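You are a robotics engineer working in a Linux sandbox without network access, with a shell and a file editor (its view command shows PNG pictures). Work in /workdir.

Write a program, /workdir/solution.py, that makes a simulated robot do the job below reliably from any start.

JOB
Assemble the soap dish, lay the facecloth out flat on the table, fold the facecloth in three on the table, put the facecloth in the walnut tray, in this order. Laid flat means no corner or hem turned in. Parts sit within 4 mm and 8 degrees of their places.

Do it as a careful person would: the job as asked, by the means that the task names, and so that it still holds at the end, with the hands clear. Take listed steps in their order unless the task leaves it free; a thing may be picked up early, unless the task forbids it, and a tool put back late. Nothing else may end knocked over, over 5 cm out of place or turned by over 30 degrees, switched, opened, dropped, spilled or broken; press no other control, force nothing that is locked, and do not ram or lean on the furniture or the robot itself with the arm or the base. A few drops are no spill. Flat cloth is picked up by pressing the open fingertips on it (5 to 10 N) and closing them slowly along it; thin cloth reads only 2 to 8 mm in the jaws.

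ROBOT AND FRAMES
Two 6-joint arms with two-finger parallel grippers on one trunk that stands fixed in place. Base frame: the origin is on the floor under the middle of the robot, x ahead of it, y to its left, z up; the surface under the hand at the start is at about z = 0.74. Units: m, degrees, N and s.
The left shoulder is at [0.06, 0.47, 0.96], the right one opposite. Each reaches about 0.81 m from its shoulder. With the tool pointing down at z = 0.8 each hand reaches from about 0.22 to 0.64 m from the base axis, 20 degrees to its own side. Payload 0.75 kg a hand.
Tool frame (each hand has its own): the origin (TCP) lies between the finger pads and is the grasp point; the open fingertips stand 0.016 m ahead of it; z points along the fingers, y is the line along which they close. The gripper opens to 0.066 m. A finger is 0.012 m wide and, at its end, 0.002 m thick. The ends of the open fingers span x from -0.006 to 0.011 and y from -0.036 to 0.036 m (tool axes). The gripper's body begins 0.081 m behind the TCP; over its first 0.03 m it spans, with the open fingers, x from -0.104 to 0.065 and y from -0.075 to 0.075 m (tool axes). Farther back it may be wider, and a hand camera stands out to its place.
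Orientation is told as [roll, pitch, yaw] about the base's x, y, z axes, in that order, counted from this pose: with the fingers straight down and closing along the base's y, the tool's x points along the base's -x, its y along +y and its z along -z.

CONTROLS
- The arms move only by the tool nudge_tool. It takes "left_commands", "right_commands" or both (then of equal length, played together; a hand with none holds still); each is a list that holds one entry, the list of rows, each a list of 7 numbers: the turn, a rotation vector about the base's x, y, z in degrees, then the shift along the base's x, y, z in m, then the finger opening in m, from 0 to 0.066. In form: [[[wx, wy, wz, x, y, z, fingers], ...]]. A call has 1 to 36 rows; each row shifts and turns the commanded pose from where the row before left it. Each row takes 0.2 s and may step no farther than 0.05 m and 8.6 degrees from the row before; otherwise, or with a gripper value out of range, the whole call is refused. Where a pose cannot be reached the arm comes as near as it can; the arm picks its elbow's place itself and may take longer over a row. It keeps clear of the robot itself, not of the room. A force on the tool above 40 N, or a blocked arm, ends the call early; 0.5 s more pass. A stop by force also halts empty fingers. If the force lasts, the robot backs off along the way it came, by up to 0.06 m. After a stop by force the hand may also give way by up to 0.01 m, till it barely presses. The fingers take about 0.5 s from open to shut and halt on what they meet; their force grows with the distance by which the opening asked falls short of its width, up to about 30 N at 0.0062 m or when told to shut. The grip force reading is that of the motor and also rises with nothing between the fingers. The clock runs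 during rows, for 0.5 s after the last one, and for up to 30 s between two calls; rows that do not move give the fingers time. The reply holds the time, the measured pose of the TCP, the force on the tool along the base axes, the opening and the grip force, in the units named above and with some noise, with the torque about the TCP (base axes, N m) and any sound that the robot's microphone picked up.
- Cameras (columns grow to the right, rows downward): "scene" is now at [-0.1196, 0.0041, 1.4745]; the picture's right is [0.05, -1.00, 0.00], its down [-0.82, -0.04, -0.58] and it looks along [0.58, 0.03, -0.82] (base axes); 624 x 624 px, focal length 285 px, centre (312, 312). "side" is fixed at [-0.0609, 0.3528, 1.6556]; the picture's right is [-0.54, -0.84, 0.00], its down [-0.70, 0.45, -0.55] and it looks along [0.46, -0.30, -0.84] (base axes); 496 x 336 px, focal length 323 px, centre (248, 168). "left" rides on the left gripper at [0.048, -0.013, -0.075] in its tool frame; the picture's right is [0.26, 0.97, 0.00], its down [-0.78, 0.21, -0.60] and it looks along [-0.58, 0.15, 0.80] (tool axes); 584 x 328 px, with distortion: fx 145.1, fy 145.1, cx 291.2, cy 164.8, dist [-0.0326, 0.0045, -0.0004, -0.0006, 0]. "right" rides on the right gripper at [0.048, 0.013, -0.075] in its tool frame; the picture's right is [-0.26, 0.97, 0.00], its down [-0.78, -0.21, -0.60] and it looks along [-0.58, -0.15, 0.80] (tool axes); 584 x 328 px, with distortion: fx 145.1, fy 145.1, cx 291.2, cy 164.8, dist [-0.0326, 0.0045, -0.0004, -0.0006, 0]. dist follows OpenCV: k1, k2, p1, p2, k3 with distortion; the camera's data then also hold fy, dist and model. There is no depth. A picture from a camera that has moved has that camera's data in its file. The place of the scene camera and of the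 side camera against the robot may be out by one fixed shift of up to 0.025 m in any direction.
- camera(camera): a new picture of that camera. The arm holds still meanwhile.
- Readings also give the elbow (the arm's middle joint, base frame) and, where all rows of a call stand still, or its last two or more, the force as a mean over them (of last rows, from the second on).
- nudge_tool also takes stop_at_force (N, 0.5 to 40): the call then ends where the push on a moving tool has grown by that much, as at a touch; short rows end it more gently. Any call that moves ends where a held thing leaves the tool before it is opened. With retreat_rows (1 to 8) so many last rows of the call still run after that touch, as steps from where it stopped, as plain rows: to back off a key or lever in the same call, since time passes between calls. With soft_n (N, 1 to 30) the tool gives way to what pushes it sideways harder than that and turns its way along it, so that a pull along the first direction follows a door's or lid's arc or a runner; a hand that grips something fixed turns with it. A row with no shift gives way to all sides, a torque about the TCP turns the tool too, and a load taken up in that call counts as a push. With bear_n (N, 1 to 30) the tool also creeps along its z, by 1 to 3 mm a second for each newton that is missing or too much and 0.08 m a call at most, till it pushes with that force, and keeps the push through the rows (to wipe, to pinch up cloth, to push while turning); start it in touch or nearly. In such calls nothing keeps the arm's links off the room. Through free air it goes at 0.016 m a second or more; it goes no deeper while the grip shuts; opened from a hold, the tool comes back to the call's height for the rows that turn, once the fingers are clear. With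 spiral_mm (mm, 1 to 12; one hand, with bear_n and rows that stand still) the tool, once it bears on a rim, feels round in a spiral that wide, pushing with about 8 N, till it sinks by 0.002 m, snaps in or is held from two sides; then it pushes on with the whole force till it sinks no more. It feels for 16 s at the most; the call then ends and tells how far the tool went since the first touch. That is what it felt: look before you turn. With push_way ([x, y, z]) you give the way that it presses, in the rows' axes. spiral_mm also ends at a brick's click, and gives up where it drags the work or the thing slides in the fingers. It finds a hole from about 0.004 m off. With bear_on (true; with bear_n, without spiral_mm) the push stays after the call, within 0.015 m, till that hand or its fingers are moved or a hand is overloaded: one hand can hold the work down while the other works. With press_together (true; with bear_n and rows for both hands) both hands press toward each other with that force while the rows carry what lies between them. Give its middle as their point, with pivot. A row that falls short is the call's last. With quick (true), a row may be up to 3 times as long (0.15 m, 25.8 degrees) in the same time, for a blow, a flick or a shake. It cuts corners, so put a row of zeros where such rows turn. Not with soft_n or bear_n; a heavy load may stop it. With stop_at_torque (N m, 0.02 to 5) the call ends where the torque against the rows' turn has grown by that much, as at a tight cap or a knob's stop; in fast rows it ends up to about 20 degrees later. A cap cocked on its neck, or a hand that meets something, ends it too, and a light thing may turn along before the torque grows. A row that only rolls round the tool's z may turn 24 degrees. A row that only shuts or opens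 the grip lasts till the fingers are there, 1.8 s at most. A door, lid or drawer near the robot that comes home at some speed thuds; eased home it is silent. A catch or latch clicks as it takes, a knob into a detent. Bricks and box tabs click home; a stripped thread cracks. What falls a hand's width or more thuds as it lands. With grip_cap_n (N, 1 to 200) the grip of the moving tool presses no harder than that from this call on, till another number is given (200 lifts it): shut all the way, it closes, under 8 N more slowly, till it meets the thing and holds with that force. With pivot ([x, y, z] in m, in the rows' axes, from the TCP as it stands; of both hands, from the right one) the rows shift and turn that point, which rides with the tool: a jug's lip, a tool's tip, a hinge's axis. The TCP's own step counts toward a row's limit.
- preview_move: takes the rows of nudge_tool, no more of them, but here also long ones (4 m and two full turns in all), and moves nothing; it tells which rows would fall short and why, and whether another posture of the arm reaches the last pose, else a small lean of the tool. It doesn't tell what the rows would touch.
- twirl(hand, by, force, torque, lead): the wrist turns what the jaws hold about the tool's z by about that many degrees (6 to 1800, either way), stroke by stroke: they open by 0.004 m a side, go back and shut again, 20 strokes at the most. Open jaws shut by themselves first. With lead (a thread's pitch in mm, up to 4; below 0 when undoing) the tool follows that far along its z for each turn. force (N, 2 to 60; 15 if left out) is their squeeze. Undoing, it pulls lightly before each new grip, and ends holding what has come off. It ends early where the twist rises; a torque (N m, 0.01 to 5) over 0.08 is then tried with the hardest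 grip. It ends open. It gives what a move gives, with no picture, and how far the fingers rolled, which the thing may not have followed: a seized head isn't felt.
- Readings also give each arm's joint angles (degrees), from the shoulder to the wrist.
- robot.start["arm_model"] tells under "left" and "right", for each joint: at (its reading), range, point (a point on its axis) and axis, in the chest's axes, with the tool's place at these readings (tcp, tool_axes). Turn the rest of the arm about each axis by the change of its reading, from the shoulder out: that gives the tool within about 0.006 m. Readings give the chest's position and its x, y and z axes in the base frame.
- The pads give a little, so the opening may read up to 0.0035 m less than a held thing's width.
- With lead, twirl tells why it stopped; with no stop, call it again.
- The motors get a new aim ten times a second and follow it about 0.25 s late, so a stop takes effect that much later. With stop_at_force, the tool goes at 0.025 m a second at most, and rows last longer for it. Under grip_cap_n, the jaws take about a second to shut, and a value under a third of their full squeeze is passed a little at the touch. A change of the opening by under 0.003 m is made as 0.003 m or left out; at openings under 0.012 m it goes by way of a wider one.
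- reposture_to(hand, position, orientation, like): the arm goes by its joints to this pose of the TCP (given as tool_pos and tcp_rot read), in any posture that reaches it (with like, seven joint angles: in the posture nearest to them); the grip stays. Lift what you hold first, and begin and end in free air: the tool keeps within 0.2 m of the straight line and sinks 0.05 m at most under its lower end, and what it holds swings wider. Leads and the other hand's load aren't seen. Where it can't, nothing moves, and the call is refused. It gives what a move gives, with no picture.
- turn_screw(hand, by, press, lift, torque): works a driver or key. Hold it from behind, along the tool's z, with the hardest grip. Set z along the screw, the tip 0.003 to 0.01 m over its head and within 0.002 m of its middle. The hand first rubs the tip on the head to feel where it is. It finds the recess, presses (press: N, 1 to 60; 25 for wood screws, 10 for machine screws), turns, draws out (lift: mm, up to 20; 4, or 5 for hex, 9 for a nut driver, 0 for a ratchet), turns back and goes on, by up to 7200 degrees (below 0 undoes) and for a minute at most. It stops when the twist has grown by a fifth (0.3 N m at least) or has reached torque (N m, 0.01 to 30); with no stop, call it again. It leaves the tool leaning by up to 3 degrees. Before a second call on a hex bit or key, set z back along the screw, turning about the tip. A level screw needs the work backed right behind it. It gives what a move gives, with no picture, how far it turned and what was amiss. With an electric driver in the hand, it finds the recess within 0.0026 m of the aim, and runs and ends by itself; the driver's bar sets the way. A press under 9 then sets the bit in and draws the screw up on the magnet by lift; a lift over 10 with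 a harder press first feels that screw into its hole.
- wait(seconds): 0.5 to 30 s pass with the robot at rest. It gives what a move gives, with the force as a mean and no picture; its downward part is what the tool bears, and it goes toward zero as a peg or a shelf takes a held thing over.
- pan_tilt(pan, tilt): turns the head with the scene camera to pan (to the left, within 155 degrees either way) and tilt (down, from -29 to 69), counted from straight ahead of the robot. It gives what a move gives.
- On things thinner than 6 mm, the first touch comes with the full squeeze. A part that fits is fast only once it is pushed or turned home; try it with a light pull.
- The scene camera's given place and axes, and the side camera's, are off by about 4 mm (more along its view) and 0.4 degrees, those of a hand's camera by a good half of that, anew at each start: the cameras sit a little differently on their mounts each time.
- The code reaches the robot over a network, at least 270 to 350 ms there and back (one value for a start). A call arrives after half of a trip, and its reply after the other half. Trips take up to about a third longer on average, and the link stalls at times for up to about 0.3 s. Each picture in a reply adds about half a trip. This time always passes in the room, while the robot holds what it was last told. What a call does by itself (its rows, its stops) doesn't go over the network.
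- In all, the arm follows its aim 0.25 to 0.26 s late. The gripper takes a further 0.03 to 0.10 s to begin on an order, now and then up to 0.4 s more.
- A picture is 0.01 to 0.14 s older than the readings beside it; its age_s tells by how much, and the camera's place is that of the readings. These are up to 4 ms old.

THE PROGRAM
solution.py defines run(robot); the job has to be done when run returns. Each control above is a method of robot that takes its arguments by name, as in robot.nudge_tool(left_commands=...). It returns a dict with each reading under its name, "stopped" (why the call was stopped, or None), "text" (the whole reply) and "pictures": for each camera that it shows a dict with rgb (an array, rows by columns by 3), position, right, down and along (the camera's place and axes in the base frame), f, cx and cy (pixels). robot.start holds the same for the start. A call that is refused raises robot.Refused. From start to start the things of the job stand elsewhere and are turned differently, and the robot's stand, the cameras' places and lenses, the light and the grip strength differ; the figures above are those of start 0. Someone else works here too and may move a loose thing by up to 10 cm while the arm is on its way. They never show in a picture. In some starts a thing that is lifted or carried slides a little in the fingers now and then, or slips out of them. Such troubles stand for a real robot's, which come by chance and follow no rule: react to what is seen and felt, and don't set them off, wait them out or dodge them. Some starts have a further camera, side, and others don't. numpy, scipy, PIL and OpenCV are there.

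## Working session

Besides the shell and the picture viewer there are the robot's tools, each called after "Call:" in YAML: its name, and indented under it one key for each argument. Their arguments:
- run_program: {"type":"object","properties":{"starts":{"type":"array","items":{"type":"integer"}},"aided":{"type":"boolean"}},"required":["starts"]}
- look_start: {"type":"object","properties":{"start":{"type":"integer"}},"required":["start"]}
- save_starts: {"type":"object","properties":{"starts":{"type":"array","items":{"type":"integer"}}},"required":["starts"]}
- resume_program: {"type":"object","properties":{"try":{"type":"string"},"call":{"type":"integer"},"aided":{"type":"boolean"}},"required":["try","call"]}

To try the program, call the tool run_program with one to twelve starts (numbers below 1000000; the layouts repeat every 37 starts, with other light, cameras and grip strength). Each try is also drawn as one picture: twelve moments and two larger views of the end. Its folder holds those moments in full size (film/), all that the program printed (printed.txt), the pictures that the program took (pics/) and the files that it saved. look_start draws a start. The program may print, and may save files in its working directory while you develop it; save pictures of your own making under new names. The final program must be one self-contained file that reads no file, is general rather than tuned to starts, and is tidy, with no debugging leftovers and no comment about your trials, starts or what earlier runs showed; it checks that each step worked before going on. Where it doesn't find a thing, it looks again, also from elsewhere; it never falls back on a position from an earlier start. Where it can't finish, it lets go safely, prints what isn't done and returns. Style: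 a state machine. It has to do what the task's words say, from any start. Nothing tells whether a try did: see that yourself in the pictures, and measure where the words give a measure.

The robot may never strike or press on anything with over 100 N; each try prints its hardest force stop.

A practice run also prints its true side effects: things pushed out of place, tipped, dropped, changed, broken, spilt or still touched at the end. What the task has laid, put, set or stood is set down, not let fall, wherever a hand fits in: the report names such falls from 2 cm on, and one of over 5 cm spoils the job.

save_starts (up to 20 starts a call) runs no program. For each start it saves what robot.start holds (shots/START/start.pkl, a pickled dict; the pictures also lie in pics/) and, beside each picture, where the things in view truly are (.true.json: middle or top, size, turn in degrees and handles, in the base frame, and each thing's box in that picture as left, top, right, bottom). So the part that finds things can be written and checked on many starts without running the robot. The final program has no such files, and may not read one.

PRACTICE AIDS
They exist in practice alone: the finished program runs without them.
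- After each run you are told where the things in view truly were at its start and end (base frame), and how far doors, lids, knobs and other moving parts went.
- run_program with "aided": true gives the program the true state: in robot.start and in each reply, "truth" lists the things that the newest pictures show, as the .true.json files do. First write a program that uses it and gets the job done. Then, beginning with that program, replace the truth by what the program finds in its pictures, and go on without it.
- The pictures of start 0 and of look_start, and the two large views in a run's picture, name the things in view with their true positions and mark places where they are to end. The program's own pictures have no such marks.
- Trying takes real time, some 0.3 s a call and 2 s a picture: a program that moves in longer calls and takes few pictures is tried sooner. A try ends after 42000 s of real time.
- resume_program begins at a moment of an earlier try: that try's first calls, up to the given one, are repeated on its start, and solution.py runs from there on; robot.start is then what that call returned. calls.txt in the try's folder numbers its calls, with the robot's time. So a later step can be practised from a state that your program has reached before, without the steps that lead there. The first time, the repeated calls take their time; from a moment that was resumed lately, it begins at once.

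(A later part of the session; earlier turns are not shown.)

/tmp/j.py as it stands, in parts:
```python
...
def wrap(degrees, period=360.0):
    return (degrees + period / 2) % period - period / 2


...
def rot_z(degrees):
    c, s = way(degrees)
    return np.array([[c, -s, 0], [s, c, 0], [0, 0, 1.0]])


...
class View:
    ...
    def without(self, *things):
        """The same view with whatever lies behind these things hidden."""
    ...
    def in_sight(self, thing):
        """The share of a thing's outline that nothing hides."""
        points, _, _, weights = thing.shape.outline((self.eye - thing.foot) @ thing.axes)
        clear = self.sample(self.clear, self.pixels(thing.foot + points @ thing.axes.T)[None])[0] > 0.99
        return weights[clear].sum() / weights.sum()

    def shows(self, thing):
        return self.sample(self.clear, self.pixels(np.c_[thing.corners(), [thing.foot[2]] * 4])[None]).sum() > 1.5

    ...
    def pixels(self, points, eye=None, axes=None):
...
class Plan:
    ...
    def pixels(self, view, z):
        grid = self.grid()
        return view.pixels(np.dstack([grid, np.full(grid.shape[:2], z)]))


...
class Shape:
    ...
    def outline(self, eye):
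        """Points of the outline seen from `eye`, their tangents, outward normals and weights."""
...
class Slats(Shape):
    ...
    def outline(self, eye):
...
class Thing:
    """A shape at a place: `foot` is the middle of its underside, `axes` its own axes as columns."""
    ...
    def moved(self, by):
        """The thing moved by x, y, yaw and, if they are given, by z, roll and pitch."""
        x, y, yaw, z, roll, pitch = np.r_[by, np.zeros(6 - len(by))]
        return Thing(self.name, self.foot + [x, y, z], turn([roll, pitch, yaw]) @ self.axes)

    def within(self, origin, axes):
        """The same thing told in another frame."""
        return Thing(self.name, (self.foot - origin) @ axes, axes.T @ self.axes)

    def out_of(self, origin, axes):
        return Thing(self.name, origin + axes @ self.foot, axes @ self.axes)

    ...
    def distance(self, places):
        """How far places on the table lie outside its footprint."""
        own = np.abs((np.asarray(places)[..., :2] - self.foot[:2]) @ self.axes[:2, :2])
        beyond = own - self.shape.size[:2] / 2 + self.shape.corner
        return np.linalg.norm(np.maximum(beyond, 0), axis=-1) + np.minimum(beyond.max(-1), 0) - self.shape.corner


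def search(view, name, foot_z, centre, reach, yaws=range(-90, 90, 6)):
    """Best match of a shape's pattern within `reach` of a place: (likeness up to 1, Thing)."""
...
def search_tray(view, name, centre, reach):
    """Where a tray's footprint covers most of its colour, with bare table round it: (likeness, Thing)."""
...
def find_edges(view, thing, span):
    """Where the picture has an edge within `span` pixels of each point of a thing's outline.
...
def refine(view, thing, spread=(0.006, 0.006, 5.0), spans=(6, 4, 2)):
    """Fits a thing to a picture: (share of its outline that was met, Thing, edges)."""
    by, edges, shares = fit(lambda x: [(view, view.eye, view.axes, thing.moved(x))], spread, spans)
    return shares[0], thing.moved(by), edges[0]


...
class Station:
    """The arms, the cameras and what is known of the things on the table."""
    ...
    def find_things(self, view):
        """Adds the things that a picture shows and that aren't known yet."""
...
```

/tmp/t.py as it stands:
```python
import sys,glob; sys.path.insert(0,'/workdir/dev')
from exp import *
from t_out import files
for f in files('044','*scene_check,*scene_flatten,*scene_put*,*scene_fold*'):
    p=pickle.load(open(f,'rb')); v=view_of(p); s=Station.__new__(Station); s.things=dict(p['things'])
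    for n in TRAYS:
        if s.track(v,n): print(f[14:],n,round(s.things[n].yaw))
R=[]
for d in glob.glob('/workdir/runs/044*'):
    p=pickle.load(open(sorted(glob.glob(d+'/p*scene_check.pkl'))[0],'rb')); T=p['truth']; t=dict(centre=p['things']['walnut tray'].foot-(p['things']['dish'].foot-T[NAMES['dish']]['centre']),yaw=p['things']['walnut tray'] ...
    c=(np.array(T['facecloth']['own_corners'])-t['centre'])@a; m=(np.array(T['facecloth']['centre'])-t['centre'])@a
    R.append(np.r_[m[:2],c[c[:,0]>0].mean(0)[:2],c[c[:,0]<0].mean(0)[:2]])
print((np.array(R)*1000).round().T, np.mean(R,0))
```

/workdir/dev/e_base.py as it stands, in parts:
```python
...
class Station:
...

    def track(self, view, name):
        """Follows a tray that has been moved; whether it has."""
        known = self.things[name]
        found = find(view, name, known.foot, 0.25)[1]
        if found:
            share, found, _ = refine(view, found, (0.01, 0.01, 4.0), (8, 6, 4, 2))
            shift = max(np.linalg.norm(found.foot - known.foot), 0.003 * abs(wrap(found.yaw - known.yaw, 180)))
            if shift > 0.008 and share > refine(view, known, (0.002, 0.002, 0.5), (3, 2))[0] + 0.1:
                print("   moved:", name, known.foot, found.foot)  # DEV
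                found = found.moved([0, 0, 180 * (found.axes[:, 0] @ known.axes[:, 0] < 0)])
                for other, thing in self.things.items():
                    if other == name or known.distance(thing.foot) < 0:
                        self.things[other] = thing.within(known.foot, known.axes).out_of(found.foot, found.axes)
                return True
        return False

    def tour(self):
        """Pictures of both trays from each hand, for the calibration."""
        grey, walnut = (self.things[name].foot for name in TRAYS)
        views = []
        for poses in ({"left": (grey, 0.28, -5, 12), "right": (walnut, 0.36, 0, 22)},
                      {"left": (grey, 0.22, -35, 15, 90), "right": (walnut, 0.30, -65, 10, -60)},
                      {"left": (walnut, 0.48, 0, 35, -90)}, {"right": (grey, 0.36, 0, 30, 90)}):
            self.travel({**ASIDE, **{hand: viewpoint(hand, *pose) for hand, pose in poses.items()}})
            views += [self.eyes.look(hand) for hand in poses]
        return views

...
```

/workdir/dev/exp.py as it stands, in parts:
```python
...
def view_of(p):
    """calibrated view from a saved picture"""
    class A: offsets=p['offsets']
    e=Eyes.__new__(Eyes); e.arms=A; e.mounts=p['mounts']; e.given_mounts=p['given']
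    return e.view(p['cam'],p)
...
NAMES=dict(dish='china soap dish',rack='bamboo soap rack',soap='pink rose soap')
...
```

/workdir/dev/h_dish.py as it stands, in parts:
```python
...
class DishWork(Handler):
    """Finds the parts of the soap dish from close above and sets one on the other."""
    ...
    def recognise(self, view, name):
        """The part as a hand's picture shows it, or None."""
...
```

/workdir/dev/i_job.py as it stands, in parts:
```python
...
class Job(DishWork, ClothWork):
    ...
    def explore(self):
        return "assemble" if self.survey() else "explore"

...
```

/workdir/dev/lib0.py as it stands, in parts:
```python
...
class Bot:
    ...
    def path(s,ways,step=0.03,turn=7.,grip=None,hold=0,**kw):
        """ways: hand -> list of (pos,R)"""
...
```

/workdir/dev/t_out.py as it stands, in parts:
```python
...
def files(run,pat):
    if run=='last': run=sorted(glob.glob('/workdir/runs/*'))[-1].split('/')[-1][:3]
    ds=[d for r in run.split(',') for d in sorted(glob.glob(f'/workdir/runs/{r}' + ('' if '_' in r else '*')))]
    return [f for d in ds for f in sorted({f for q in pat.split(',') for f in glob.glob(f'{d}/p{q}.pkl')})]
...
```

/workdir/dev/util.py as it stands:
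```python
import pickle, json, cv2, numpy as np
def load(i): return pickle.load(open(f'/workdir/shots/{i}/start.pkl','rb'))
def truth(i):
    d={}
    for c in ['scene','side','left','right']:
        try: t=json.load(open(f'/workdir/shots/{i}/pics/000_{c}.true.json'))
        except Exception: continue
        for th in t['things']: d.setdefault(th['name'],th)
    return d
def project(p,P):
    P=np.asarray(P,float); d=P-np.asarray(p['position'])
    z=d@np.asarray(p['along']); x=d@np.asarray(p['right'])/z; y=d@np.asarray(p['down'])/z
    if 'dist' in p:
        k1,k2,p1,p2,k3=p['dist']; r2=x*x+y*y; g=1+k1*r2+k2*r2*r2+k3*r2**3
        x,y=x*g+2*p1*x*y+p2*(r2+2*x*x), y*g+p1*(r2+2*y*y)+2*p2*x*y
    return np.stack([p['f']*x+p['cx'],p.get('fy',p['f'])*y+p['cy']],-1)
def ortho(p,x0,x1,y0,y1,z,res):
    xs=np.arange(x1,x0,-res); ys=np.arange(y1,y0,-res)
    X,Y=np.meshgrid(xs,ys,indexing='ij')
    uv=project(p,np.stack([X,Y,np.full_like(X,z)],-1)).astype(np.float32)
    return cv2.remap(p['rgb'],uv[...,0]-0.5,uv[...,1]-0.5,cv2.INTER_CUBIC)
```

```bash
cd /workdir && python3 - <<'EOF'
import sys; sys.path.insert(0,'/workdir/dev')
s=open('dev/e_base.py').read()
a=s.index('    def track(self'); b=s.index('    def tour')
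s=s[:a]+'''    def track(self, view, name):
        """Follows a tray that has been moved, and what is in it; whether it has."""
        known = self.things[name]
        share, found, _ = refine(view, search_tray(view, name, known.foot, 0.25)[1], (0.01, 0.01, 4.0), (8, 6, 4, 2))
        shift = max(np.linalg.norm(found.foot - known.foot), 0.003 * abs(wrap(found.yaw - known.yaw, 180)))
        if shift < 0.008 or share < max(refine(view, known, (0.002, 0.002, 0.5), (3, 2))[0] + 0.1, 0.33):
            return False
        print("   moved:", name, known.foot, found.foot)  # DEV
        found = found.moved([0, 0, 180 * (found.axes[:, 0] @ known.axes[:, 0] < 0)])
        for other, thing in self.things.items():
            if other == name or known.distance(thing.foot) < 0:
                self.things[other] = thing.within(known.foot, known.axes).out_of(found.foot, found.axes)
        return True

'''+s[b:]
open('dev/e_base.py','w').write(s)
EOF
sed -i "s/'\*scene_check,\*scene_flatten,\*scene_put\*,\*scene_fold\*'/'*scene_check,*scene_flatten,*scene_put*,*scene_fold*'/" /tmp/t.py; time python3 /tmp/t.py | grep -v moved | head -20
```

```text
044_start78/p044_scene_check.pkl walnut tray -8
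044_start78/p046_scene_check.pkl walnut tray -8
044_start78/p048_scene_check.pkl walnut tray -16
044_start78/p049_scene_flatten.pkl walnut tray -17
044_start78/p051_scene_flatten.pkl walnut tray -16
044_start78/p053_scene_flatten.pkl walnut tray -16
044_start78/p056_scene_flatten.pkl walnut tray -14
044_start78/p059_scene_flatten.pkl walnut tray -14
044_start78/p062_scene_flatten.pkl walnut tray -15
044_start78/p065_scene_fold_far.pkl walnut tray -14
044_start78/p068_scene_put_away.pkl walnut tray -15
044_start78/p070_scene_put_away.pkl walnut tray -13
044_start78/p071_scene_check.pkl walnut tray -19
[[   8.   -3.  -10.    5.   -2.    6.    3.    9.   -0.   10.   -6.   16.]
 [   7.    4.   -2.    3.   17.    6.   16.    4.   11.   19.   11.    6.]
 [ 142.  134.  123.  135.  128.  138.  135.  140.  135.  141.  124.  149.]
 [  -4.   -2.  -11.   -5.  -14.   -9.   -5.   -6.    8.  -14.  -23.    1.]
 [-134. -140. -150. -137. -142. -134. -139. -132. -141. -131. -146. -126.]
 [   8.    7.   -6.    0.   32.   12.   16.    9.    6.   30.   -5.   -8.]] [ 0.003  0.008  0.135 -0.007 -0.138  0.008]
real	0m12.608s
user	0m12.686s
sys	0m0.123s
```

Call:
run_program:
  starts: [97,98,99,100,101,102,103,104,105,106,107,108]
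  aided: true

```text
start 97: the program ran to its end; ended at 511 s after 198 calls; force stops 0; side effects: none; picture: runs/045_start97/film.png
truly, at the start (base frame, m): china soap dish middle [0.313, 0.199, 0.755], turned -3.0 degrees; bamboo soap rack middle [0.319, 0.299, 0.756], turned -3.0 degrees; pink rose soap middle [0.323, 0.387, 0.758], turned -3.0 degrees; facecloth middle [0.524, 0.362, 0.757], its own corners [[0.634, 0.328, 0.747], [0.545, 0.402, 0.743], [0.51, 0.496, 0.769], [0.421, 0.248, 0.744]], 37% lying open; table top [0.588, -0.129, 0.74], turned 90.0 degrees; walnut tray top [0.403, -0.355, 0.746], turned 67.0 degrees; grey soap tray middle [0.318, 0.287, 0.746], turned -93.0 degrees
truly, at the end (base frame, m): china soap dish middle [0.313, 0.197, 0.755], turned -3.0 degrees; bamboo soap rack middle [0.313, 0.196, 0.762], turned -2.0 degrees; pink rose soap middle [0.312, 0.197, 0.785], turned -3.0 degrees; facecloth middle [0.407, -0.351, 0.757], its own corners [[0.551, -0.368, 0.759], [0.301, -0.263, 0.771], [0.259, -0.343, 0.765], [0.511, -0.454, 0.767]], 34% lying open; table top [0.588, -0.129, 0.74], turned 90.0 degrees; walnut tray top [0.403, -0.355, 0.746], turned 67.0 degrees
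explore p0 c14 
assemble p8 c46  put rack
assemble p17 c75  put soap
assemble p25 c79 
flatten p26 c90 open 0.37 a0.40 box 0.260 0.212 fill 0.64 drag left
flatten p28 c104 open 0.73 a0.73 [306 167 322 231] d0.9 spread LOST LOST
flatten p31 c115 open 0.5 a0.51 box 0.303 0.223 fill 0.68 drag right
flatten p33 c126 open 0.47 a0.46 box 0.293 0.216 fill 0.66 drag left
flatten p35 c139 open 0.57 a0.56 box 0.320 0.245 fill 0.64 spread
flatten p38 c152 open 0.98 a1.01 [272 327 282 315] d1.2 spread
flatten p41 c154 open 1.0 a1.03 [326 278 331 277] d0.3
fold_near p42 c165 
fold_far p44 c178 open 0.68 a0.69 [207 278 224 285] d0.1
put_away p47 c192 open 0.33 a0.36 box 0.287 0.120 fill 0.93
check p50 c194 open 0.34 a0.37 box 0.305 0.116 fill 0.93 in -0.017
assemble p51 c198

start 98: the program ran to its end; ended at 442 s after 223 calls; force stops 0; side effects: none; picture: runs/045_start98/film.png
truly, at the start (base frame, m): china soap dish middle [0.283, 0.199, 0.755], turned -3.0 degrees; bamboo soap rack middle [0.289, 0.299, 0.756], turned -3.0 degrees; pink rose soap middle [0.294, 0.387, 0.758], turned -3.0 degrees; facecloth middle [0.562, 0.26, 0.757], its own corners [[0.681, 0.263, 0.745], [0.567, 0.303, 0.742], [0.571, 0.33, 0.762], [0.496, 0.126, 0.744]], 35% lying open; table top [0.588, -0.178, 0.74], turned 90.0 degrees; walnut tray top [0.431, -0.372, 0.746], turned 102.0 degrees; grey soap tray middle [0.288, 0.287, 0.746], turned -93.0 degrees; walnut tray middle [0.431, -0.372, 0.753], turned -78.0 degrees
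truly, at the end (base frame, m): china soap dish middle [0.283, 0.196, 0.755], turned -3.0 degrees; bamboo soap rack middle [0.282, 0.197, 0.762], turned -4.0 degrees; pink rose soap middle [0.282, 0.195, 0.785], turned -4.0 degrees; facecloth middle [0.449, -0.367, 0.756], its own corners [[0.588, -0.397, 0.769], [0.315, -0.439, 0.766], [0.306, -0.346, 0.757], [0.571, -0.306, 0.763]], 34% lying open; table top [0.588, -0.178, 0.74], turned 90.0 degrees; walnut tray top [0.431, -0.372, 0.746], turned 102.0 degrees
explore p0 c14 
assemble p8 c61  put rack
assemble p22 c90  put soap
assemble p30 c94 
flatten p31 c105 open 0.35 a0.37 box 0.245 0.182 fill 0.75 drag left
flatten p33 c119 open 0.98 a0.98 [320 265 319 275] d0.4 spread
flatten p36 c121 open 1.0 a1.00 [326 277 323 268] d0.2
fold_near p37 c132 
fold_far p39 c145 open 0.68 a0.67 [219 276 203 287] d0.6
put_away p42 c159 open 0.35 a0.35 box 0.288 0.119 fill 0.90
check p45 c161 open 0.34 a0.38 box 0.300 0.120 fill 0.95 in -0.000
assemble p46 c190  put soap
assemble p54 c219  put soap
assemble p62 c223

start 99: the program ran to its end; ended at 381 s after 186 calls; force stops 0; side effects: none; picture: runs/045_start99/film.png
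truly, at the start (base frame, m): china soap dish middle [0.281, 0.136, 0.755], turned -3.0 degrees; bamboo soap rack middle [0.287, 0.236, 0.756], turned -3.0 degrees; pink rose soap middle [0.292, 0.324, 0.758], turned -3.0 degrees; facecloth middle [0.561, 0.236, 0.757], its own corners [[0.68, 0.199, 0.743], [0.582, 0.28, 0.743], [0.578, 0.325, 0.755], [0.496, 0.116, 0.743]], 34% lying open; table top [0.588, -0.229, 0.74], turned 90.0 degrees; walnut tray top [0.434, -0.423, 0.746], turned 95.0 degrees; grey soap tray middle [0.286, 0.224, 0.746], turned -93.0 degrees; walnut tray middle [0.434, -0.423, 0.753], turned -85.0 degrees
truly, at the end (base frame, m): china soap dish middle [0.281, 0.133, 0.755], turned -3.0 degrees; bamboo soap rack middle [0.28, 0.134, 0.762], turned -3.0 degrees; pink rose soap middle [0.28, 0.133, 0.785], turned -3.0 degrees; facecloth middle [0.435, -0.416, 0.755], its own corners [[0.57, -0.466, 0.77], [0.295, -0.47, 0.764], [0.294, -0.381, 0.758], [0.571, -0.369, 0.759]], 35% lying open; table top [0.588, -0.229, 0.74], turned 90.0 degrees; walnut tray top [0.434, -0.423, 0.746], turned 95.0 degrees; walnut tray middle [0.434, -0.423, 0.753], turned -85.0 degrees
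explore p0 c14 
assemble p8 c61  put rack
assemble p22 c114  put soap
assemble p38 c118 
flatten p39 c129 open 0.34 a0.36 box 0.230 0.200 fill 0.70 drag left
flatten p41 c140 open 0.97 a0.96 [304 266 321 249] d0.7 drag right
flatten p43 c142 open 0.98 a0.98 [319 267 319 274] d0.3
fold_near p44 c153 
fold_far p46 c166 open 0.67 a0.66 [216 267 208 286] d0.3
put_away p49 c180 open 0.35 a0.33 box 0.281 0.112 fill 0.95
check p52 c182 open 0.35 a0.37 box 0.295 0.119 fill 0.95 in -0.020
assemble p53 c186

start 100: the program ran to its end; ended at 366 s after 162 calls; force stops 0; side effects: none; picture: runs/045_start100/film.png
truly, at the start (base frame, m): china soap dish middle [0.306, 0.197, 0.755], turned 2.0 degrees; bamboo soap rack middle [0.302, 0.297, 0.756], turned 2.0 degrees; pink rose soap middle [0.298, 0.385, 0.758], turned 2.0 degrees; facecloth middle [0.533, 0.27, 0.758], its own corners [[0.654, 0.251, 0.743], [0.533, 0.307, 0.743], [0.542, 0.342, 0.763], [0.498, 0.138, 0.743]], 33% lying open; table top [0.588, -0.178, 0.74], turned 90.0 degrees; walnut tray top [0.389, -0.384, 0.746], turned 104.0 degrees; grey soap tray middle [0.302, 0.285, 0.746], turned -88.0 degrees; walnut tray middle [0.389, -0.384, 0.753], turned -76.0 degrees
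truly, at the end (base frame, m): china soap dish middle [0.306, 0.194, 0.755], turned 2.0 degrees; bamboo soap rack middle [0.306, 0.194, 0.762], turned 3.0 degrees; pink rose soap middle [0.305, 0.193, 0.785], turned 3.0 degrees; facecloth middle [0.395, -0.388, 0.755], its own corners [[0.519, -0.312, 0.755], [0.252, -0.382, 0.756], [0.275, -0.483, 0.754], [0.537, -0.412, 0.753]], 38% lying open; table top [0.588, -0.178, 0.74], turned 90.0 degrees; walnut tray top [0.389, -0.384, 0.746], turned 104.0 degrees; walnut tray middle [0.389, -0.384, 0.753], turned -76.0 degrees
explore p0 c14 
assemble p8 c46  put rack
assemble p17 c75  put soap
assemble p25 c79 
flatten p26 c90 open 0.33 a0.34 box 0.225 0.194 fill 0.70 drag left
flatten p28 c102 open 0.87 a0.85 [238 264 318 281] d2.7 spread NOPINCH
flatten p31 c116 open 0.88 a0.86 [242 265 314 278] d2.3 spread
flatten p34 c118 open 1.0 a1.00 [325 276 324 272] d0.2
fold_near p35 c129 
fold_far p37 c142 open 0.68 a0.66 [217 274 203 279] d0.8
put_away p40 c156 open 0.35 a0.33 box 0.280 0.108 fill 0.96
check p43 c158 open 0.38 a0.38 box 0.293 0.125 fill 0.92 in -0.018
assemble p44 c162

start 101: the program ran to its end; ended at 199 s after 48 calls; force stops 0; side effects: none; picture: runs/045_start101/film.png
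truly, at the start (base frame, m): china soap dish middle [0.257, 0.184, 0.755], turned 4.0 degrees; bamboo soap rack middle [0.25, 0.284, 0.756], turned 4.0 degrees; pink rose soap middle [0.243, 0.371, 0.758], turned 4.0 degrees; facecloth middle [0.517, 0.257, 0.76], its own corners [[0.614, 0.28, 0.756], [0.512, 0.312, 0.743], [0.532, 0.344, 0.766], [0.456, 0.144, 0.743]], 28% lying open; table top [0.538, -0.178, 0.74], turned 90.0 degrees; walnut tray top [0.4, -0.416, 0.746], turned 66.0 degrees; grey soap tray middle [0.251, 0.272, 0.746], turned -86.0 degrees; walnut tray middle [0.4, -0.416, 0.753], turned -114.0 degrees
truly, at the end (base frame, m): china soap dish middle [0.257, 0.184, 0.755], turned 4.0 degrees; bamboo soap rack middle [0.25, 0.284, 0.756], turned 4.0 degrees; pink rose soap middle [0.243, 0.371, 0.758], turned 4.0 degrees; facecloth middle [0.517, 0.257, 0.76], its own corners [[0.614, 0.28, 0.756], [0.512, 0.312, 0.743], [0.532, 0.344, 0.766], [0.456, 0.144, 0.743]], 28% lying open; table top [0.538, -0.178, 0.74], turned 90.0 degrees; walnut tray top [0.4, -0.416, 0.746], turned 66.0 degrees; grey soap tray middle [0.251, 0.272, 0.746], turned -86.0 degrees; walnut tray middle [0.4, -0.416, 0.753], turned -114.0 degrees; soap dish leaflet middle [0.787, -0.059, 0.873], turned -91.0 degrees
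explore p0 c8 
explore p4 c16 
explore p8 c24 
explore p12 c32 
explore p16 c40 
explore p20 c48 
Traceback (most recent call last):
  File "/workdir/dev/exp.py", line 31, in run
    try: f(robot)
         ~^^^^^^^
  File "solution.py", line 7, in run
    s.run()
    ~~~~~^^
  File "/workdir/dev/exp.py", line 42, in run
    if self.visits[state]>self.MOST_VISITS[state]: raise GiveUp(state)
                                                   ^^^^^^^^^^^^^^^^^^^
e_base.GiveUp: explore

start 102: the program ran to its end; ended at 343 s after 150 calls; force stops 0; side effects: none; picture: runs/045_start102/film.png
truly, at the start (base frame, m): china soap dish middle [0.279, 0.226, 0.755], turned 0.0 degrees; bamboo soap rack middle [0.279, 0.326, 0.756], turned 0.0 degrees; pink rose soap middle [0.28, 0.414, 0.758], turned 0.0 degrees; facecloth middle [0.537, 0.338, 0.758], its own corners [[0.631, 0.3, 0.761], [0.557, 0.382, 0.743], [0.585, 0.408, 0.765], [0.471, 0.233, 0.743]], 32% lying open; table top [0.588, -0.128, 0.74], turned 90.0 degrees; walnut tray top [0.449, -0.358, 0.746], turned 91.0 degrees; grey soap tray middle [0.279, 0.314, 0.746], turned -90.0 degrees; walnut tray middle [0.449, -0.358, 0.753], turned -89.0 degrees
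truly, at the end (base frame, m): china soap dish middle [0.279, 0.223, 0.755], turned 0.0 degrees; bamboo soap rack middle [0.279, 0.223, 0.762], turned 0.0 degrees; pink rose soap middle [0.279, 0.223, 0.785], turned -1.0 degrees; facecloth middle [0.456, -0.368, 0.755], its own corners [[0.594, -0.322, 0.756], [0.317, -0.328, 0.755], [0.315, -0.429, 0.761], [0.587, -0.424, 0.763]], 37% lying open; table top [0.588, -0.128, 0.74], turned 90.0 degrees; walnut tray top [0.449, -0.358, 0.746], turned 91.0 degrees
explore p0 c14 
assemble p8 c46  put rack
assemble p17 c75  put soap
assemble p25 c79 
flatten p26 c90 open 0.32 a0.34 box 0.215 0.208 fill 0.68 drag left
flatten p28 c103 open 0.85 a0.84 [233 269 315 273] d2.0 spread
flatten p31 c105 open 1.0 a1.01 [326 277 327 275] d0.3
fold_near p32 c117 
fold_far p34 c130 open 0.69 a0.68 [216 275 221 283] d0.3
put_away p37 c144 open 0.35 a0.34 box 0.283 0.115 fill 0.93
check p40 c146 open 0.37 a0.38 box 0.298 0.123 fill 0.94 in -0.015
assemble p41 c150

start 103: the program ran to its end; ended at 394 s after 176 calls; force stops 0; side effects: none; picture: runs/045_start103/film.png
truly, at the start (base frame, m): china soap dish middle [0.314, 0.25, 0.755], turned 6.0 degrees; bamboo soap rack middle [0.304, 0.349, 0.756], turned 6.0 degrees; pink rose soap middle [0.295, 0.437, 0.758], turned 6.0 degrees; facecloth middle [0.529, 0.305, 0.757], its own corners [[0.645, 0.312, 0.747], [0.533, 0.352, 0.743], [0.531, 0.374, 0.762], [0.451, 0.163, 0.744]], 36% lying open; table top [0.588, -0.129, 0.74], turned 90.0 degrees; walnut tray top [0.42, -0.356, 0.746], turned 81.0 degrees; grey soap tray middle [0.305, 0.337, 0.746], turned -84.0 degrees; walnut tray middle [0.42, -0.356, 0.753], turned -99.0 degrees
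truly, at the end (base frame, m): china soap dish middle [0.315, 0.248, 0.755], turned 6.0 degrees; bamboo soap rack middle [0.314, 0.247, 0.762], turned 6.0 degrees; pink rose soap middle [0.314, 0.245, 0.785], turned 6.0 degrees; facecloth middle [0.426, -0.356, 0.755], its own corners [[0.547, -0.422, 0.766], [0.281, -0.352, 0.767], [0.295, -0.29, 0.757], [0.564, -0.341, 0.762]], 38% lying open; table top [0.588, -0.129, 0.74], turned 90.0 degrees; walnut tray top [0.42, -0.356, 0.746], turned 81.0 degrees
explore p0 c14 
assemble p8 c61  put rack
assemble p22 c102  put soap
assemble p34 c106 
flatten p35 c117 open 0.36 a0.38 box 0.255 0.182 fill 0.72 drag left
flatten p37 c130 open 0.97 a0.97 [313 269 323 269] d0.1 spread
flatten p40 c132 open 1.0 a1.02 [324 276 329 276] d0.3
fold_near p41 c143 
fold_far p43 c156 open 0.66 a0.64 [205 277 203 287] d0.4
put_away p46 c170 open 0.37 a0.36 box 0.283 0.123 fill 0.94
check p49 c172 open 0.38 a0.39 box 0.306 0.122 fill 0.92 in -0.010
assemble p50 c176

start 104: the program ran to its end; ended at 388 s after 162 calls; force stops 0; side effects: none; picture: runs/045_start104/film.png
truly, at the start (base frame, m): china soap dish middle [0.317, 0.227, 0.755], turned 0.0 degrees; bamboo soap rack middle [0.317, 0.327, 0.756], turned 0.0 degrees; pink rose soap middle [0.316, 0.415, 0.758], turned 0.0 degrees; facecloth middle [0.51, 0.358, 0.757], its own corners [[0.623, 0.335, 0.745], [0.528, 0.402, 0.743], [0.49, 0.491, 0.768], [0.402, 0.239, 0.743]], 37% lying open; table top [0.588, -0.129, 0.74], turned 90.0 degrees; walnut tray top [0.407, -0.363, 0.746], turned 70.0 degrees; grey soap tray middle [0.317, 0.315, 0.746], turned -90.0 degrees
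truly, at the end (base frame, m): china soap dish middle [0.317, 0.225, 0.755], turned 1.0 degrees; bamboo soap rack middle [0.317, 0.224, 0.762], turned 1.0 degrees; pink rose soap middle [0.316, 0.224, 0.785], turned 0.0 degrees; facecloth middle [0.408, -0.365, 0.758], its own corners [[0.546, -0.381, 0.771], [0.289, -0.283, 0.767], [0.257, -0.368, 0.762], [0.513, -0.463, 0.754]], 34% lying open; table top [0.588, -0.129, 0.74], turned 90.0 degrees; walnut tray top [0.407, -0.363, 0.746], turned 70.0 degrees
explore p0 c14 
assemble p8 c46  put rack
assemble p17 c75  put soap
assemble p25 c79 
flatten p26 c90 open 0.37 a0.39 box 0.256 0.213 fill 0.64 drag left
flatten p28 c103 open 0.69 a0.66 [288 161 318 222] d0.2 spread
flatten p31 c116 open 0.89 a0.95 [257 340 264 316] d1.2 spread
flatten p34 c118 open 1.0 a1.02 [327 277 332 276] d0.8
fold_near p35 c129 
fold_far p37 c142 open 0.67 a0.66 [200 276 219 284] d0.3
put_away p40 c156 open 0.33 a0.35 box 0.285 0.115 fill 0.95
check p43 c158 open 0.34 a0.37 box 0.311 0.117 fill 0.91 in -0.008
assemble p44 c162

start 105: the program ran to its end; ended at 361 s after 149 calls; force stops 0; side effects: none; picture: runs/045_start105/film.png
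truly, at the start (base frame, m): china soap dish middle [0.32, 0.24, 0.755], turned 6.0 degrees; bamboo soap rack middle [0.31, 0.339, 0.756], turned 6.0 degrees; pink rose soap middle [0.301, 0.427, 0.758], turned 6.0 degrees; facecloth middle [0.561, 0.348, 0.758], its own corners [[0.685, 0.292, 0.743], [0.577, 0.383, 0.742], [0.595, 0.417, 0.763], [0.498, 0.233, 0.743]], 36% lying open; table top [0.588, -0.129, 0.74], turned 90.0 degrees; walnut tray top [0.424, -0.38, 0.746], turned 92.0 degrees; grey soap tray middle [0.311, 0.327, 0.746], turned -84.0 degrees
truly, at the end (base frame, m): china soap dish middle [0.32, 0.238, 0.755], turned 6.0 degrees; bamboo soap rack middle [0.319, 0.238, 0.762], turned 7.0 degrees; pink rose soap middle [0.317, 0.238, 0.785], turned 7.0 degrees; facecloth middle [0.42, -0.379, 0.756], its own corners [[0.555, -0.331, 0.757], [0.28, -0.341, 0.758], [0.282, -0.436, 0.769], [0.554, -0.429, 0.766]], 35% lying open; table top [0.588, -0.129, 0.74], turned 90.0 degrees; walnut tray top [0.424, -0.38, 0.746], turned 92.0 degrees
explore p0 c14 
assemble p8 c46  put rack
assemble p17 c75  put soap
assemble p25 c79 
flatten p26 c90 open 0.36 a0.39 box 0.231 0.224 fill 0.68 drag left
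flatten p28 c103 open 0.85 a0.84 [234 265 327 279] d1.5 spread
flatten p31 c105 open 1.0 a1.00 [325 277 325 268] d0.2
fold_near p32 c116 
fold_far p34 c129 open 0.68 a0.67 [207 275 216 282] d0.1
put_away p37 c143 open 0.34 a0.35 box 0.281 0.120 fill 0.93
check p40 c145 open 0.35 a0.38 box 0.295 0.123 fill 0.95 in -0.025
assemble p41 c149

start 106: the program ran to its end; ended at 346 s after 147 calls; force stops 0; side effects: none; picture: runs/045_start106/film.png
truly, at the start (base frame, m): china soap dish middle [0.316, 0.147, 0.755], turned 1.0 degrees; bamboo soap rack middle [0.315, 0.247, 0.756], turned 1.0 degrees; pink rose soap middle [0.323, 0.337, 0.758], turned 174.0 degrees; facecloth middle [0.54, 0.291, 0.758], its own corners [[0.658, 0.28, 0.753], [0.55, 0.336, 0.743], [0.551, 0.376, 0.758], [0.487, 0.166, 0.743]], 34% lying open; table top [0.588, -0.178, 0.74], turned 90.0 degrees; walnut tray top [0.422, -0.423, 0.746], turned 100.0 degrees; grey soap tray middle [0.315, 0.235, 0.746], turned -89.0 degrees; walnut tray middle [0.422, -0.423, 0.753], turned -80.0 degrees
truly, at the end (base frame, m): china soap dish middle [0.316, 0.145, 0.755], turned 1.0 degrees; bamboo soap rack middle [0.316, 0.145, 0.762], turned 1.0 degrees; pink rose soap middle [0.316, 0.144, 0.785], turned -180.0 degrees; facecloth middle [0.43, -0.423, 0.755], its own corners [[0.569, -0.441, 0.767], [0.304, -0.498, 0.771], [0.287, -0.406, 0.755], [0.558, -0.357, 0.76]], 34% lying open; table top [0.588, -0.178, 0.74], turned 90.0 degrees; walnut tray top [0.422, -0.423, 0.746], turned 100.0 degrees; walnut tray middle [0.422, -0.423, 0.753], turned -80.0 degrees
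explore p0 c14 
assemble p8 c46  put rack
assemble p17 c75  put soap
assemble p25 c79 
flatten p26 c90 open 0.34 a0.36 box 0.239 0.186 fill 0.73 drag left
flatten p28 c101 open 0.89 a0.89 [230 271 324 287] d12.6 drag right
flatten p30 c103 open 0.98 a1.00 [320 271 324 277] d0.2
fold_near p31 c114 
fold_far p33 c127 open 0.66 a0.67 [217 271 210 284] d0.1
put_away p36 c141 open 0.35 a0.36 box 0.284 0.122 fill 0.93
check p39 c143 open 0.34 a0.38 box 0.294 0.123 fill 0.94 in -0.016
assemble p40 c147

start 107: the program ran to its end; ended at 407 s after 163 calls; force stops 0; side effects: none; picture: runs/045_start107/film.png
truly, at the start (base frame, m): china soap dish middle [0.301, 0.122, 0.755], turned -3.0 degrees; bamboo soap rack middle [0.306, 0.222, 0.756], turned -3.0 degrees; pink rose soap middle [0.311, 0.31, 0.758], turned -3.0 degrees; facecloth middle [0.575, 0.23, 0.757], its own corners [[0.686, 0.205, 0.743], [0.592, 0.276, 0.743], [0.529, 0.365, 0.761], [0.475, 0.108, 0.744]], 40% lying open; table top [0.588, -0.228, 0.74], turned 90.0 degrees; walnut tray top [0.387, -0.428, 0.746], turned 88.0 degrees; grey soap tray middle [0.306, 0.21, 0.746], turned -93.0 degrees; walnut tray middle [0.387, -0.428, 0.753], turned -92.0 degrees
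truly, at the end (base frame, m): china soap dish middle [0.301, 0.12, 0.755], turned -3.0 degrees; bamboo soap rack middle [0.301, 0.119, 0.762], turned -2.0 degrees; pink rose soap middle [0.3, 0.119, 0.785], turned -3.0 degrees; facecloth middle [0.382, -0.415, 0.758], its own corners [[0.506, -0.489, 0.749], [0.236, -0.45, 0.769], [0.248, -0.367, 0.769], [0.518, -0.41, 0.77]], 34% lying open; table top [0.588, -0.228, 0.74], turned 90.0 degrees; walnut tray top [0.387, -0.428, 0.746], turned 88.0 degrees; walnut tray middle [0.387, -0.428, 0.753], turned -92.0 degrees
explore p0 c14 
assemble p8 c46  put rack
assemble p17 c75  put soap
assemble p25 c79 
flatten p26 c90 open 0.4 a0.45 box 0.261 0.231 fill 0.67 drag left
flatten p28 c104 open 0.78 a0.76 [317 190 324 245] d0.3 spread
flatten p31 c117 open 1.0 a1.03 [278 331 286 327] d0.1 spread
flatten p34 c119 open 1.0 a1.04 [329 280 332 277] d0.1
fold_near p35 c130 
fold_far p37 c143 open 0.67 a0.68 [209 281 213 289] d0.1
put_away p40 c157 open 0.34 a0.37 box 0.296 0.123 fill 0.92
check p43 c159 open 0.34 a0.37 box 0.310 0.118 fill 0.91 in -0.017
assemble p44 c163

start 108: the program ran to its end; ended at 347 s after 149 calls; force stops 0; side effects: none; picture: runs/045_start108/film.png
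truly, at the start (base frame, m): china soap dish middle [0.28, 0.247, 0.755], turned -5.0 degrees; bamboo soap rack middle [0.289, 0.346, 0.756], turned -5.0 degrees; pink rose soap middle [0.265, 0.428, 0.758], turned 177.0 degrees; facecloth middle [0.567, 0.328, 0.757], its own corners [[0.676, 0.285, 0.743], [0.582, 0.365, 0.742], [0.598, 0.399, 0.76], [0.506, 0.216, 0.743]], 35% lying open; table top [0.588, -0.129, 0.74], turned 90.0 degrees; walnut tray top [0.394, -0.366, 0.746], turned 98.0 degrees; grey soap tray middle [0.288, 0.334, 0.746], turned -95.0 degrees; walnut tray middle [0.394, -0.366, 0.753], turned -82.0 degrees
truly, at the end (base frame, m): china soap dish middle [0.279, 0.244, 0.755], turned -5.0 degrees; bamboo soap rack middle [0.278, 0.244, 0.762], turned -5.0 degrees; pink rose soap middle [0.277, 0.244, 0.785], turned 175.0 degrees; facecloth middle [0.394, -0.364, 0.757], its own corners [[0.525, -0.317, 0.77], [0.249, -0.337, 0.754], [0.259, -0.43, 0.766], [0.532, -0.409, 0.772]], 34% lying open; table top [0.588, -0.129, 0.74], turned 90.0 degrees; walnut tray top [0.394, -0.366, 0.746], turned 98.0 degrees
explore p0 c14 
assemble p8 c46  put rack
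assemble p17 c75  put soap
assemble p25 c79 
flatten p26 c90 open 0.35 a0.38 box 0.224 0.215 fill 0.70 drag left
flatten p28 c103 open 0.87 a0.87 [245 274 314 279] d2.2 spread
flatten p31 c105 open 1.0 a1.03 [326 278 330 276] d0.1
fold_near p32 c116 
fold_far p34 c129 open 0.66 a0.66 [203 276 214 287] d0.5
put_away p37 c143 open 0.34 a0.36 box 0.288 0.120 fill 0.93
check p40 c145 open 0.34 a0.39 box 0.303 0.123 fill 0.93 in -0.013
assemble p41 c149
```

```bash
cd /workdir && cat > /tmp/t4.py <<'EOF'
import sys,glob; sys.path.insert(0,'/workdir/dev')
from exp import *
from t_out import files
s=Station.__new__(Station); s.things={}; ims=[]
for f in files('045_start101','00[0-3]*'):
    p=pickle.load(open(f,'rb')); v=view_of(p); s.find_things(v); print(f[-22:],{n:t.foot[:2] for n,t in s.things.items()})
    for n in PARTS+TRAYS:
        l,t=search_tray(v,n,(0.3,0.2) if n[0]=='g' else (0.4,-0.3),0.3) if n in TRAYS else search(v,n,TRAY_FLOOR,(0.25,0.28),0.25)
        print('    ',n,round(l,2),t.foot[:2],round(t.yaw),end=';')
    print()
    im=p['rgb']
    if p['cam']=='scene': im=cv2.resize(im[150:380,110:520],(584,328),interpolation=cv2.INTER_CUBIC)
    ims.append(im)
cv2.imwrite('/workdir/view/s.png',np.vstack([np.hstack(ims[:2]),np.hstack(ims[2:])])[:,:,::-1])
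EOF
python3 /tmp/t4.py; awk '/== assemble pic 30/{f=1} /== flatten/{f=0} /== assemble pic 46/{f=1} f' runs/045_start98/log.txt | cut -c1-120 | head -40
```

```text
p000_scene_explore.pkl {'soap': array([0.262, 0.36 ]), 'dish': array([0.284, 0.176]), 'grey tray': array([0.267, 0.265]), 'walnut tray': array([ 0.41, -0.42])}
     dish 0.57 [0.284 0.176] 0;     rack 0.45 [0.269 0.276] 6;     soap 0.55 [0.262 0.36 ] 6;     grey tray 0.5 [0.27  0.265] 3;     walnut tray 0.83 [ 0.41 -0.42] -24;
/p001_left_explore.pkl {'soap': array([0.262, 0.36 ]), 'dish': array([0.284, 0.176]), 'grey tray': array([0.267, 0.265]), 'walnut tray': array([ 0.41, -0.42])}
     dish 0.79 [0.256 0.162] 6;     rack 0.44 [0.244 0.265] 6;     soap 0.52 [0.237 0.347] 6;     grey tray 0.6 [0.25 0.25] 6;     walnut tray 0.09 [ 0.505 -0.005] -81;
p002_right_explore.pkl {'soap': array([0.262, 0.36 ]), 'dish': array([0.284, 0.176]), 'grey tray': array([0.267, 0.265]), 'walnut tray': array([ 0.41, -0.42])}
     dish 0.36 [0.525 0.132] 18;     rack 0.36 [ 0.386 -0.025] 72;     soap 0.19 [0.428 0.096] -84;     grey tray 0.25 [ 0.59 -0.02] -36;     walnut tray 0.52 [ 0.42  -0.435] -18;
/p003_left_explore.pkl {'soap': array([0.262, 0.36 ]), 'dish': array([0.284, 0.176]), 'grey tray': array([0.267, 0.265]), 'walnut tray': array([ 0.41, -0.42])}
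     dish 0.74 [0.248 0.167] 6;     rack 0.41 [0.392 0.344] 78;     soap 0.46 [0.232 0.332] 6;     grey tray 0.46 [0.24  0.245] 6;     walnut tray 0.12 [ 0.42  -0.435] -24;
== assemble pic 30 call 90 t 156.2
      soap [287.9 194.6 771.5] yaw -4.0 tilt 0.0 quality 0.85
      rack [287.4 196.  751.6] yaw -3.5 tilt 0.1 quality 0.95
      dish round rack [288.4 195.1 745.4] yaw -3.4 quality 1.00
assemble p30 c94 
== assemble pic 46 call 161 t 359.4
      soap [288.7 198.  773.5] yaw -4.4 tilt 13.9 quality 0.87
      rack [287.6 196.  750.9] yaw -3.6 tilt 0.0 quality 1.00
      dish round rack [288.7 195.2 745.4] yaw -3.5 quality 0.96
      soap [288.4 194.7 771.3] yaw -3.9 tilt 0.0 quality 0.92
      soap [288.4 195.4 771.3] yaw -3.6 tilt 0.0 quality 1.00
      off [-1.6  1.6 -0.3]
      off [ 0.7  3.2 -0.1] held [ 2.7 -0.  24.5] tilt 0.4 q 0.88
      off [-0.3  0.5  0.7] held [ 2.5  0.3 24.7] tilt 0.2 q 0.90
      off [ 1.3 -1.6 -1.7] held [ 3.   0.1 24.6] tilt 0.4 q 0.94
      dish again [-0.1 -0.1  0. ] 0.35 of 0.35
      off [ 0.5 -0.8  1. ] held [ 3.2  0.4 24.9] tilt 0.3 q 0.90
      off [ 0.1 -0.7  1. ] held [ 2.9  0.2 24.8] tilt 0.0 q 1.00
assemble p46 c190  put soap
== assemble pic 54 call 190 t 399.2
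      soap [291.8 194.5 771.7] yaw -3.5 tilt 0.0 quality 0.75
      rack [287.4 195.9 751.1] yaw -3.5 tilt 0.0 quality 0.99
      dish round rack [288.4 195.  745.4] yaw -3.4 quality 0.94
      soap [287.9 195.  771.3] yaw -3.3 tilt 0.0 quality 0.94
      soap [289.3 195.4 771.4] yaw -3.0 tilt 0.0 quality 0.93
      off [-0.6 -0.  -0.3]
      off [ 0.3 -0.4  1.8] held [ 4.5  0.4 24.3] tilt 0.2 q 0.96
      off [-0.7  0.1  0.6] held [ 5.   0.3 24.2] tilt 0.2 q 0.96
      off [-0.6  1.  -0.2] held [ 4.7  0.3 24.5] tilt 0.2 q 1.00
      dish again [ 0.3  0.2 -0. ] 0.35 of 0.35
      off [-0.3 -0.1 -0.2] held [ 4.8  0.2 24.6] tilt 0.3 q 1.00
      off [-0.3 -1.1 -0.3] held [ 5.1  0.1 24.6] tilt 0.4 q 0.99
assemble p54 c219  put soap
== assemble pic 62 call 219 t 434.4
      soap [287.2 193.9 771.1] yaw -3.8 tilt 0.0 quality 0.97
      rack [287.5 196.  751.7] yaw -3.4 tilt 0.1 quality 0.92
      dish round rack [288.2 195.3 745.4] yaw -3.3 quality 1.00
assemble p62 c223 
```

View /workdir/view/s.png

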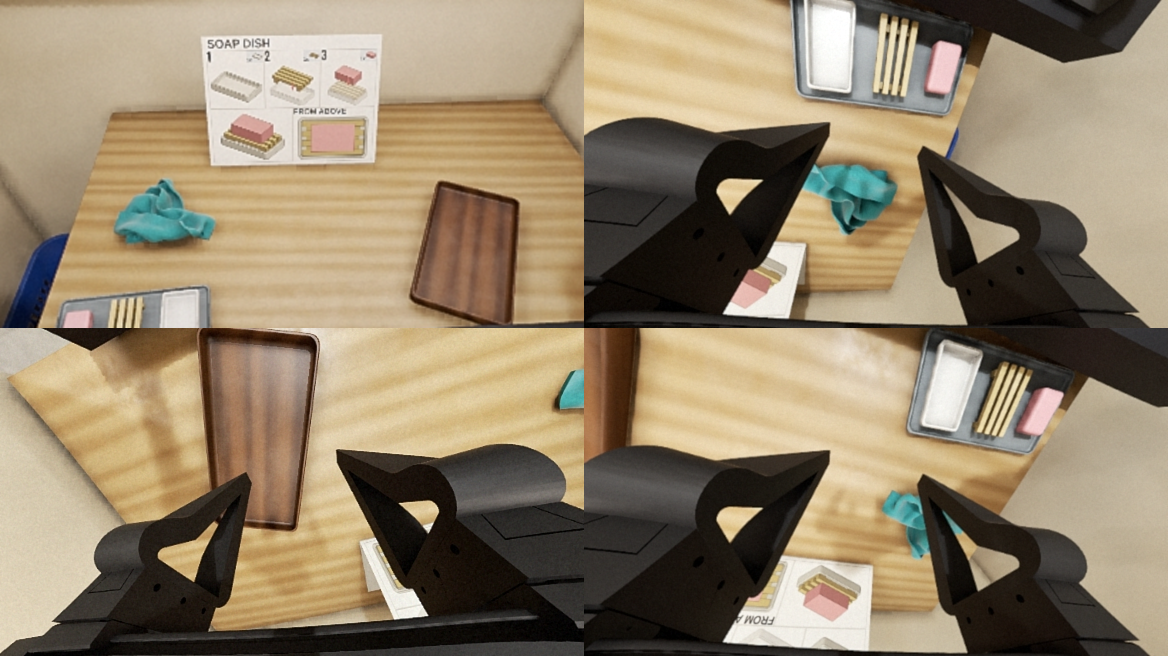

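```bash
cd /workdir && cat > dev/t_margin.py <<'EOF'
import sys,glob; sys.path.insert(0,'/workdir/dev')
from exp import *
from t_out import files
from multiprocessing import Pool
def one(f):
    p=pickle.load(open(f,'rb')); out=[]
    if 'offsets' not in p or p['cam']=='right': return out
    v=view_of(p); T=pickle.load(open(sorted(glob.glob(os.path.dirname(f)+'/p*explore.pkl'))[-1],'rb'))['truth']
    for n in PARTS:
        t=T[NAMES[n]]; true=Thing(n,at(t['centre'],TRAY_FLOOR),rot_z(t['yaw']))
        l,th=search(v,n,TRAY_FLOOR,T[NAMES['dish']]['centre'],0.28)
        tilts=[0.01,0.01,4.0]+([0.008,4.0,4.0] if v.camera in HANDS else [0.012,0.4,0.4])
        sh,t2,_=refine(v,th,tilts,(8,6,4,2))
        ok=np.linalg.norm((th.foot-true.foot)[:2])<0.06 and abs(wrap(th.yaw-true.yaw,180))<20
        out.append((f[14:],p['cam'],n,ok,l,sh,v.in_sight(t2),bool(v.shows(true))))
    return out
if __name__=='__main__':
    R=[r for o in Pool(os.cpu_count()).map(one,files(sys.argv[1],'00[0-7]*explore')) for r in o]
    pickle.dump(R,open('/tmp/margin.pkl','wb'))
    for cam in('scene','left'):
        for n in PARTS:
            for ok in (True,False):
                a=np.array([r[4:7] for r in R if r[1:4]==(cam,n,ok)])
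                if len(a): print(cam,n,ok,len(a),'like',np.percentile(a[:,0],[0,5,50,95,100]).round(2),'share',np.percentile(a[:,1],[0,5,50,95,100]).round(2))
EOF
nproc; time python3 dev/t_margin.py 044,045; cat > dev/t_soapfit.py <<'EOF'
import sys,glob; sys.path.insert(0,'/workdir/dev')
from exp import *
ims=[]
for a in sys.argv[1:]:
    run,n=a.split(':'); f=glob.glob('/workdir/runs/%s/p%03d_*.pkl'%(run,int(n)))[0]
    p=pickle.load(open(f,'rb')); v=view_of(p); s=DishWork.__new__(DishWork); s.things=dict(p['things'])
    rack=s.recognise(v.without(s.things['soap']),'rack'); T=p['truth']; d=np.array(T[NAMES['soap']]['centre'])-T[NAMES['rack']]['centre']
    soap=Thing('soap',at(rack.foot+d,s.things['dish'].foot[2]+SEAT['soap']),rot_z(rack.yaw))
    K=4; im=cv2.resize(p['rgb'],None,fx=K,fy=K,interpolation=cv2.INTER_CUBIC)
    pts=soap.shape.outline((v.eye-soap.foot)@soap.axes)[0]
    for q in v.pixels(soap.foot+pts@soap.axes.T): cv2.circle(im,tuple(np.int32((q+.5)*K)),1,(0,0,255),-1)
    _,px,_,w=find_edges(v,soap,6)
    for q,k in zip(px,w): cv2.circle(im,tuple(np.int32((q+.5)*K)),2,(0,255,0) if k>0.6 else (255,255,0),-1)
    c=(v.pixels(soap.foot)*K).astype(int); im=cv2.copyMakeBorder(im,400,400,400,400,0)[c[1]+400-260:c[1]+400+220,c[0]+400-220:c[0]+400+220]
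    ims.append(im)
cv2.imwrite('/workdir/view/s.png',np.hstack(ims)[:,:,::-1])
EOF
python3 dev/t_soapfit.py 045_start98:30 045_start98:46 045_start98:54 045_start105:25 >/dev/null
```

```text
2
scene dish True 47 like [0.57 0.58 0.86 0.9  0.91] share [0.9  0.91 0.98 1.   1.  ]
scene rack True 47 like [0.39 0.46 0.6  0.64 0.65] share [0.89 0.92 0.98 1.   1.  ]
scene soap True 47 like [0.52 0.54 0.65 0.74 0.74] share [0.73 0.85 1.   1.   1.  ]
left dish True 51 like [0.59 0.62 0.77 0.87 0.87] share [0.69 0.72 0.84 1.   1.  ]
left dish False 23 like [0.37 0.39 0.42 0.49 0.5 ] share [0.   0.   0.04 0.44 0.56]
left rack True 49 like [0.43 0.53 0.73 0.8  0.8 ] share [0.65 0.76 0.99 1.   1.04]
left rack False 25 like [0.31 0.37 0.41 0.49 0.5 ] share [0.   0.   0.07 0.34 0.35]
left soap True 51 like [0.46 0.51 0.67 0.82 0.87] share [0.18 0.58 0.98 1.   1.  ]
left soap False 23 like [0.21 0.23 0.27 0.36 0.38] share [0.   0.   0.01 0.36 0.37]
real	4m15.287s
user	8m19.896s
sys	0m1.675s
```

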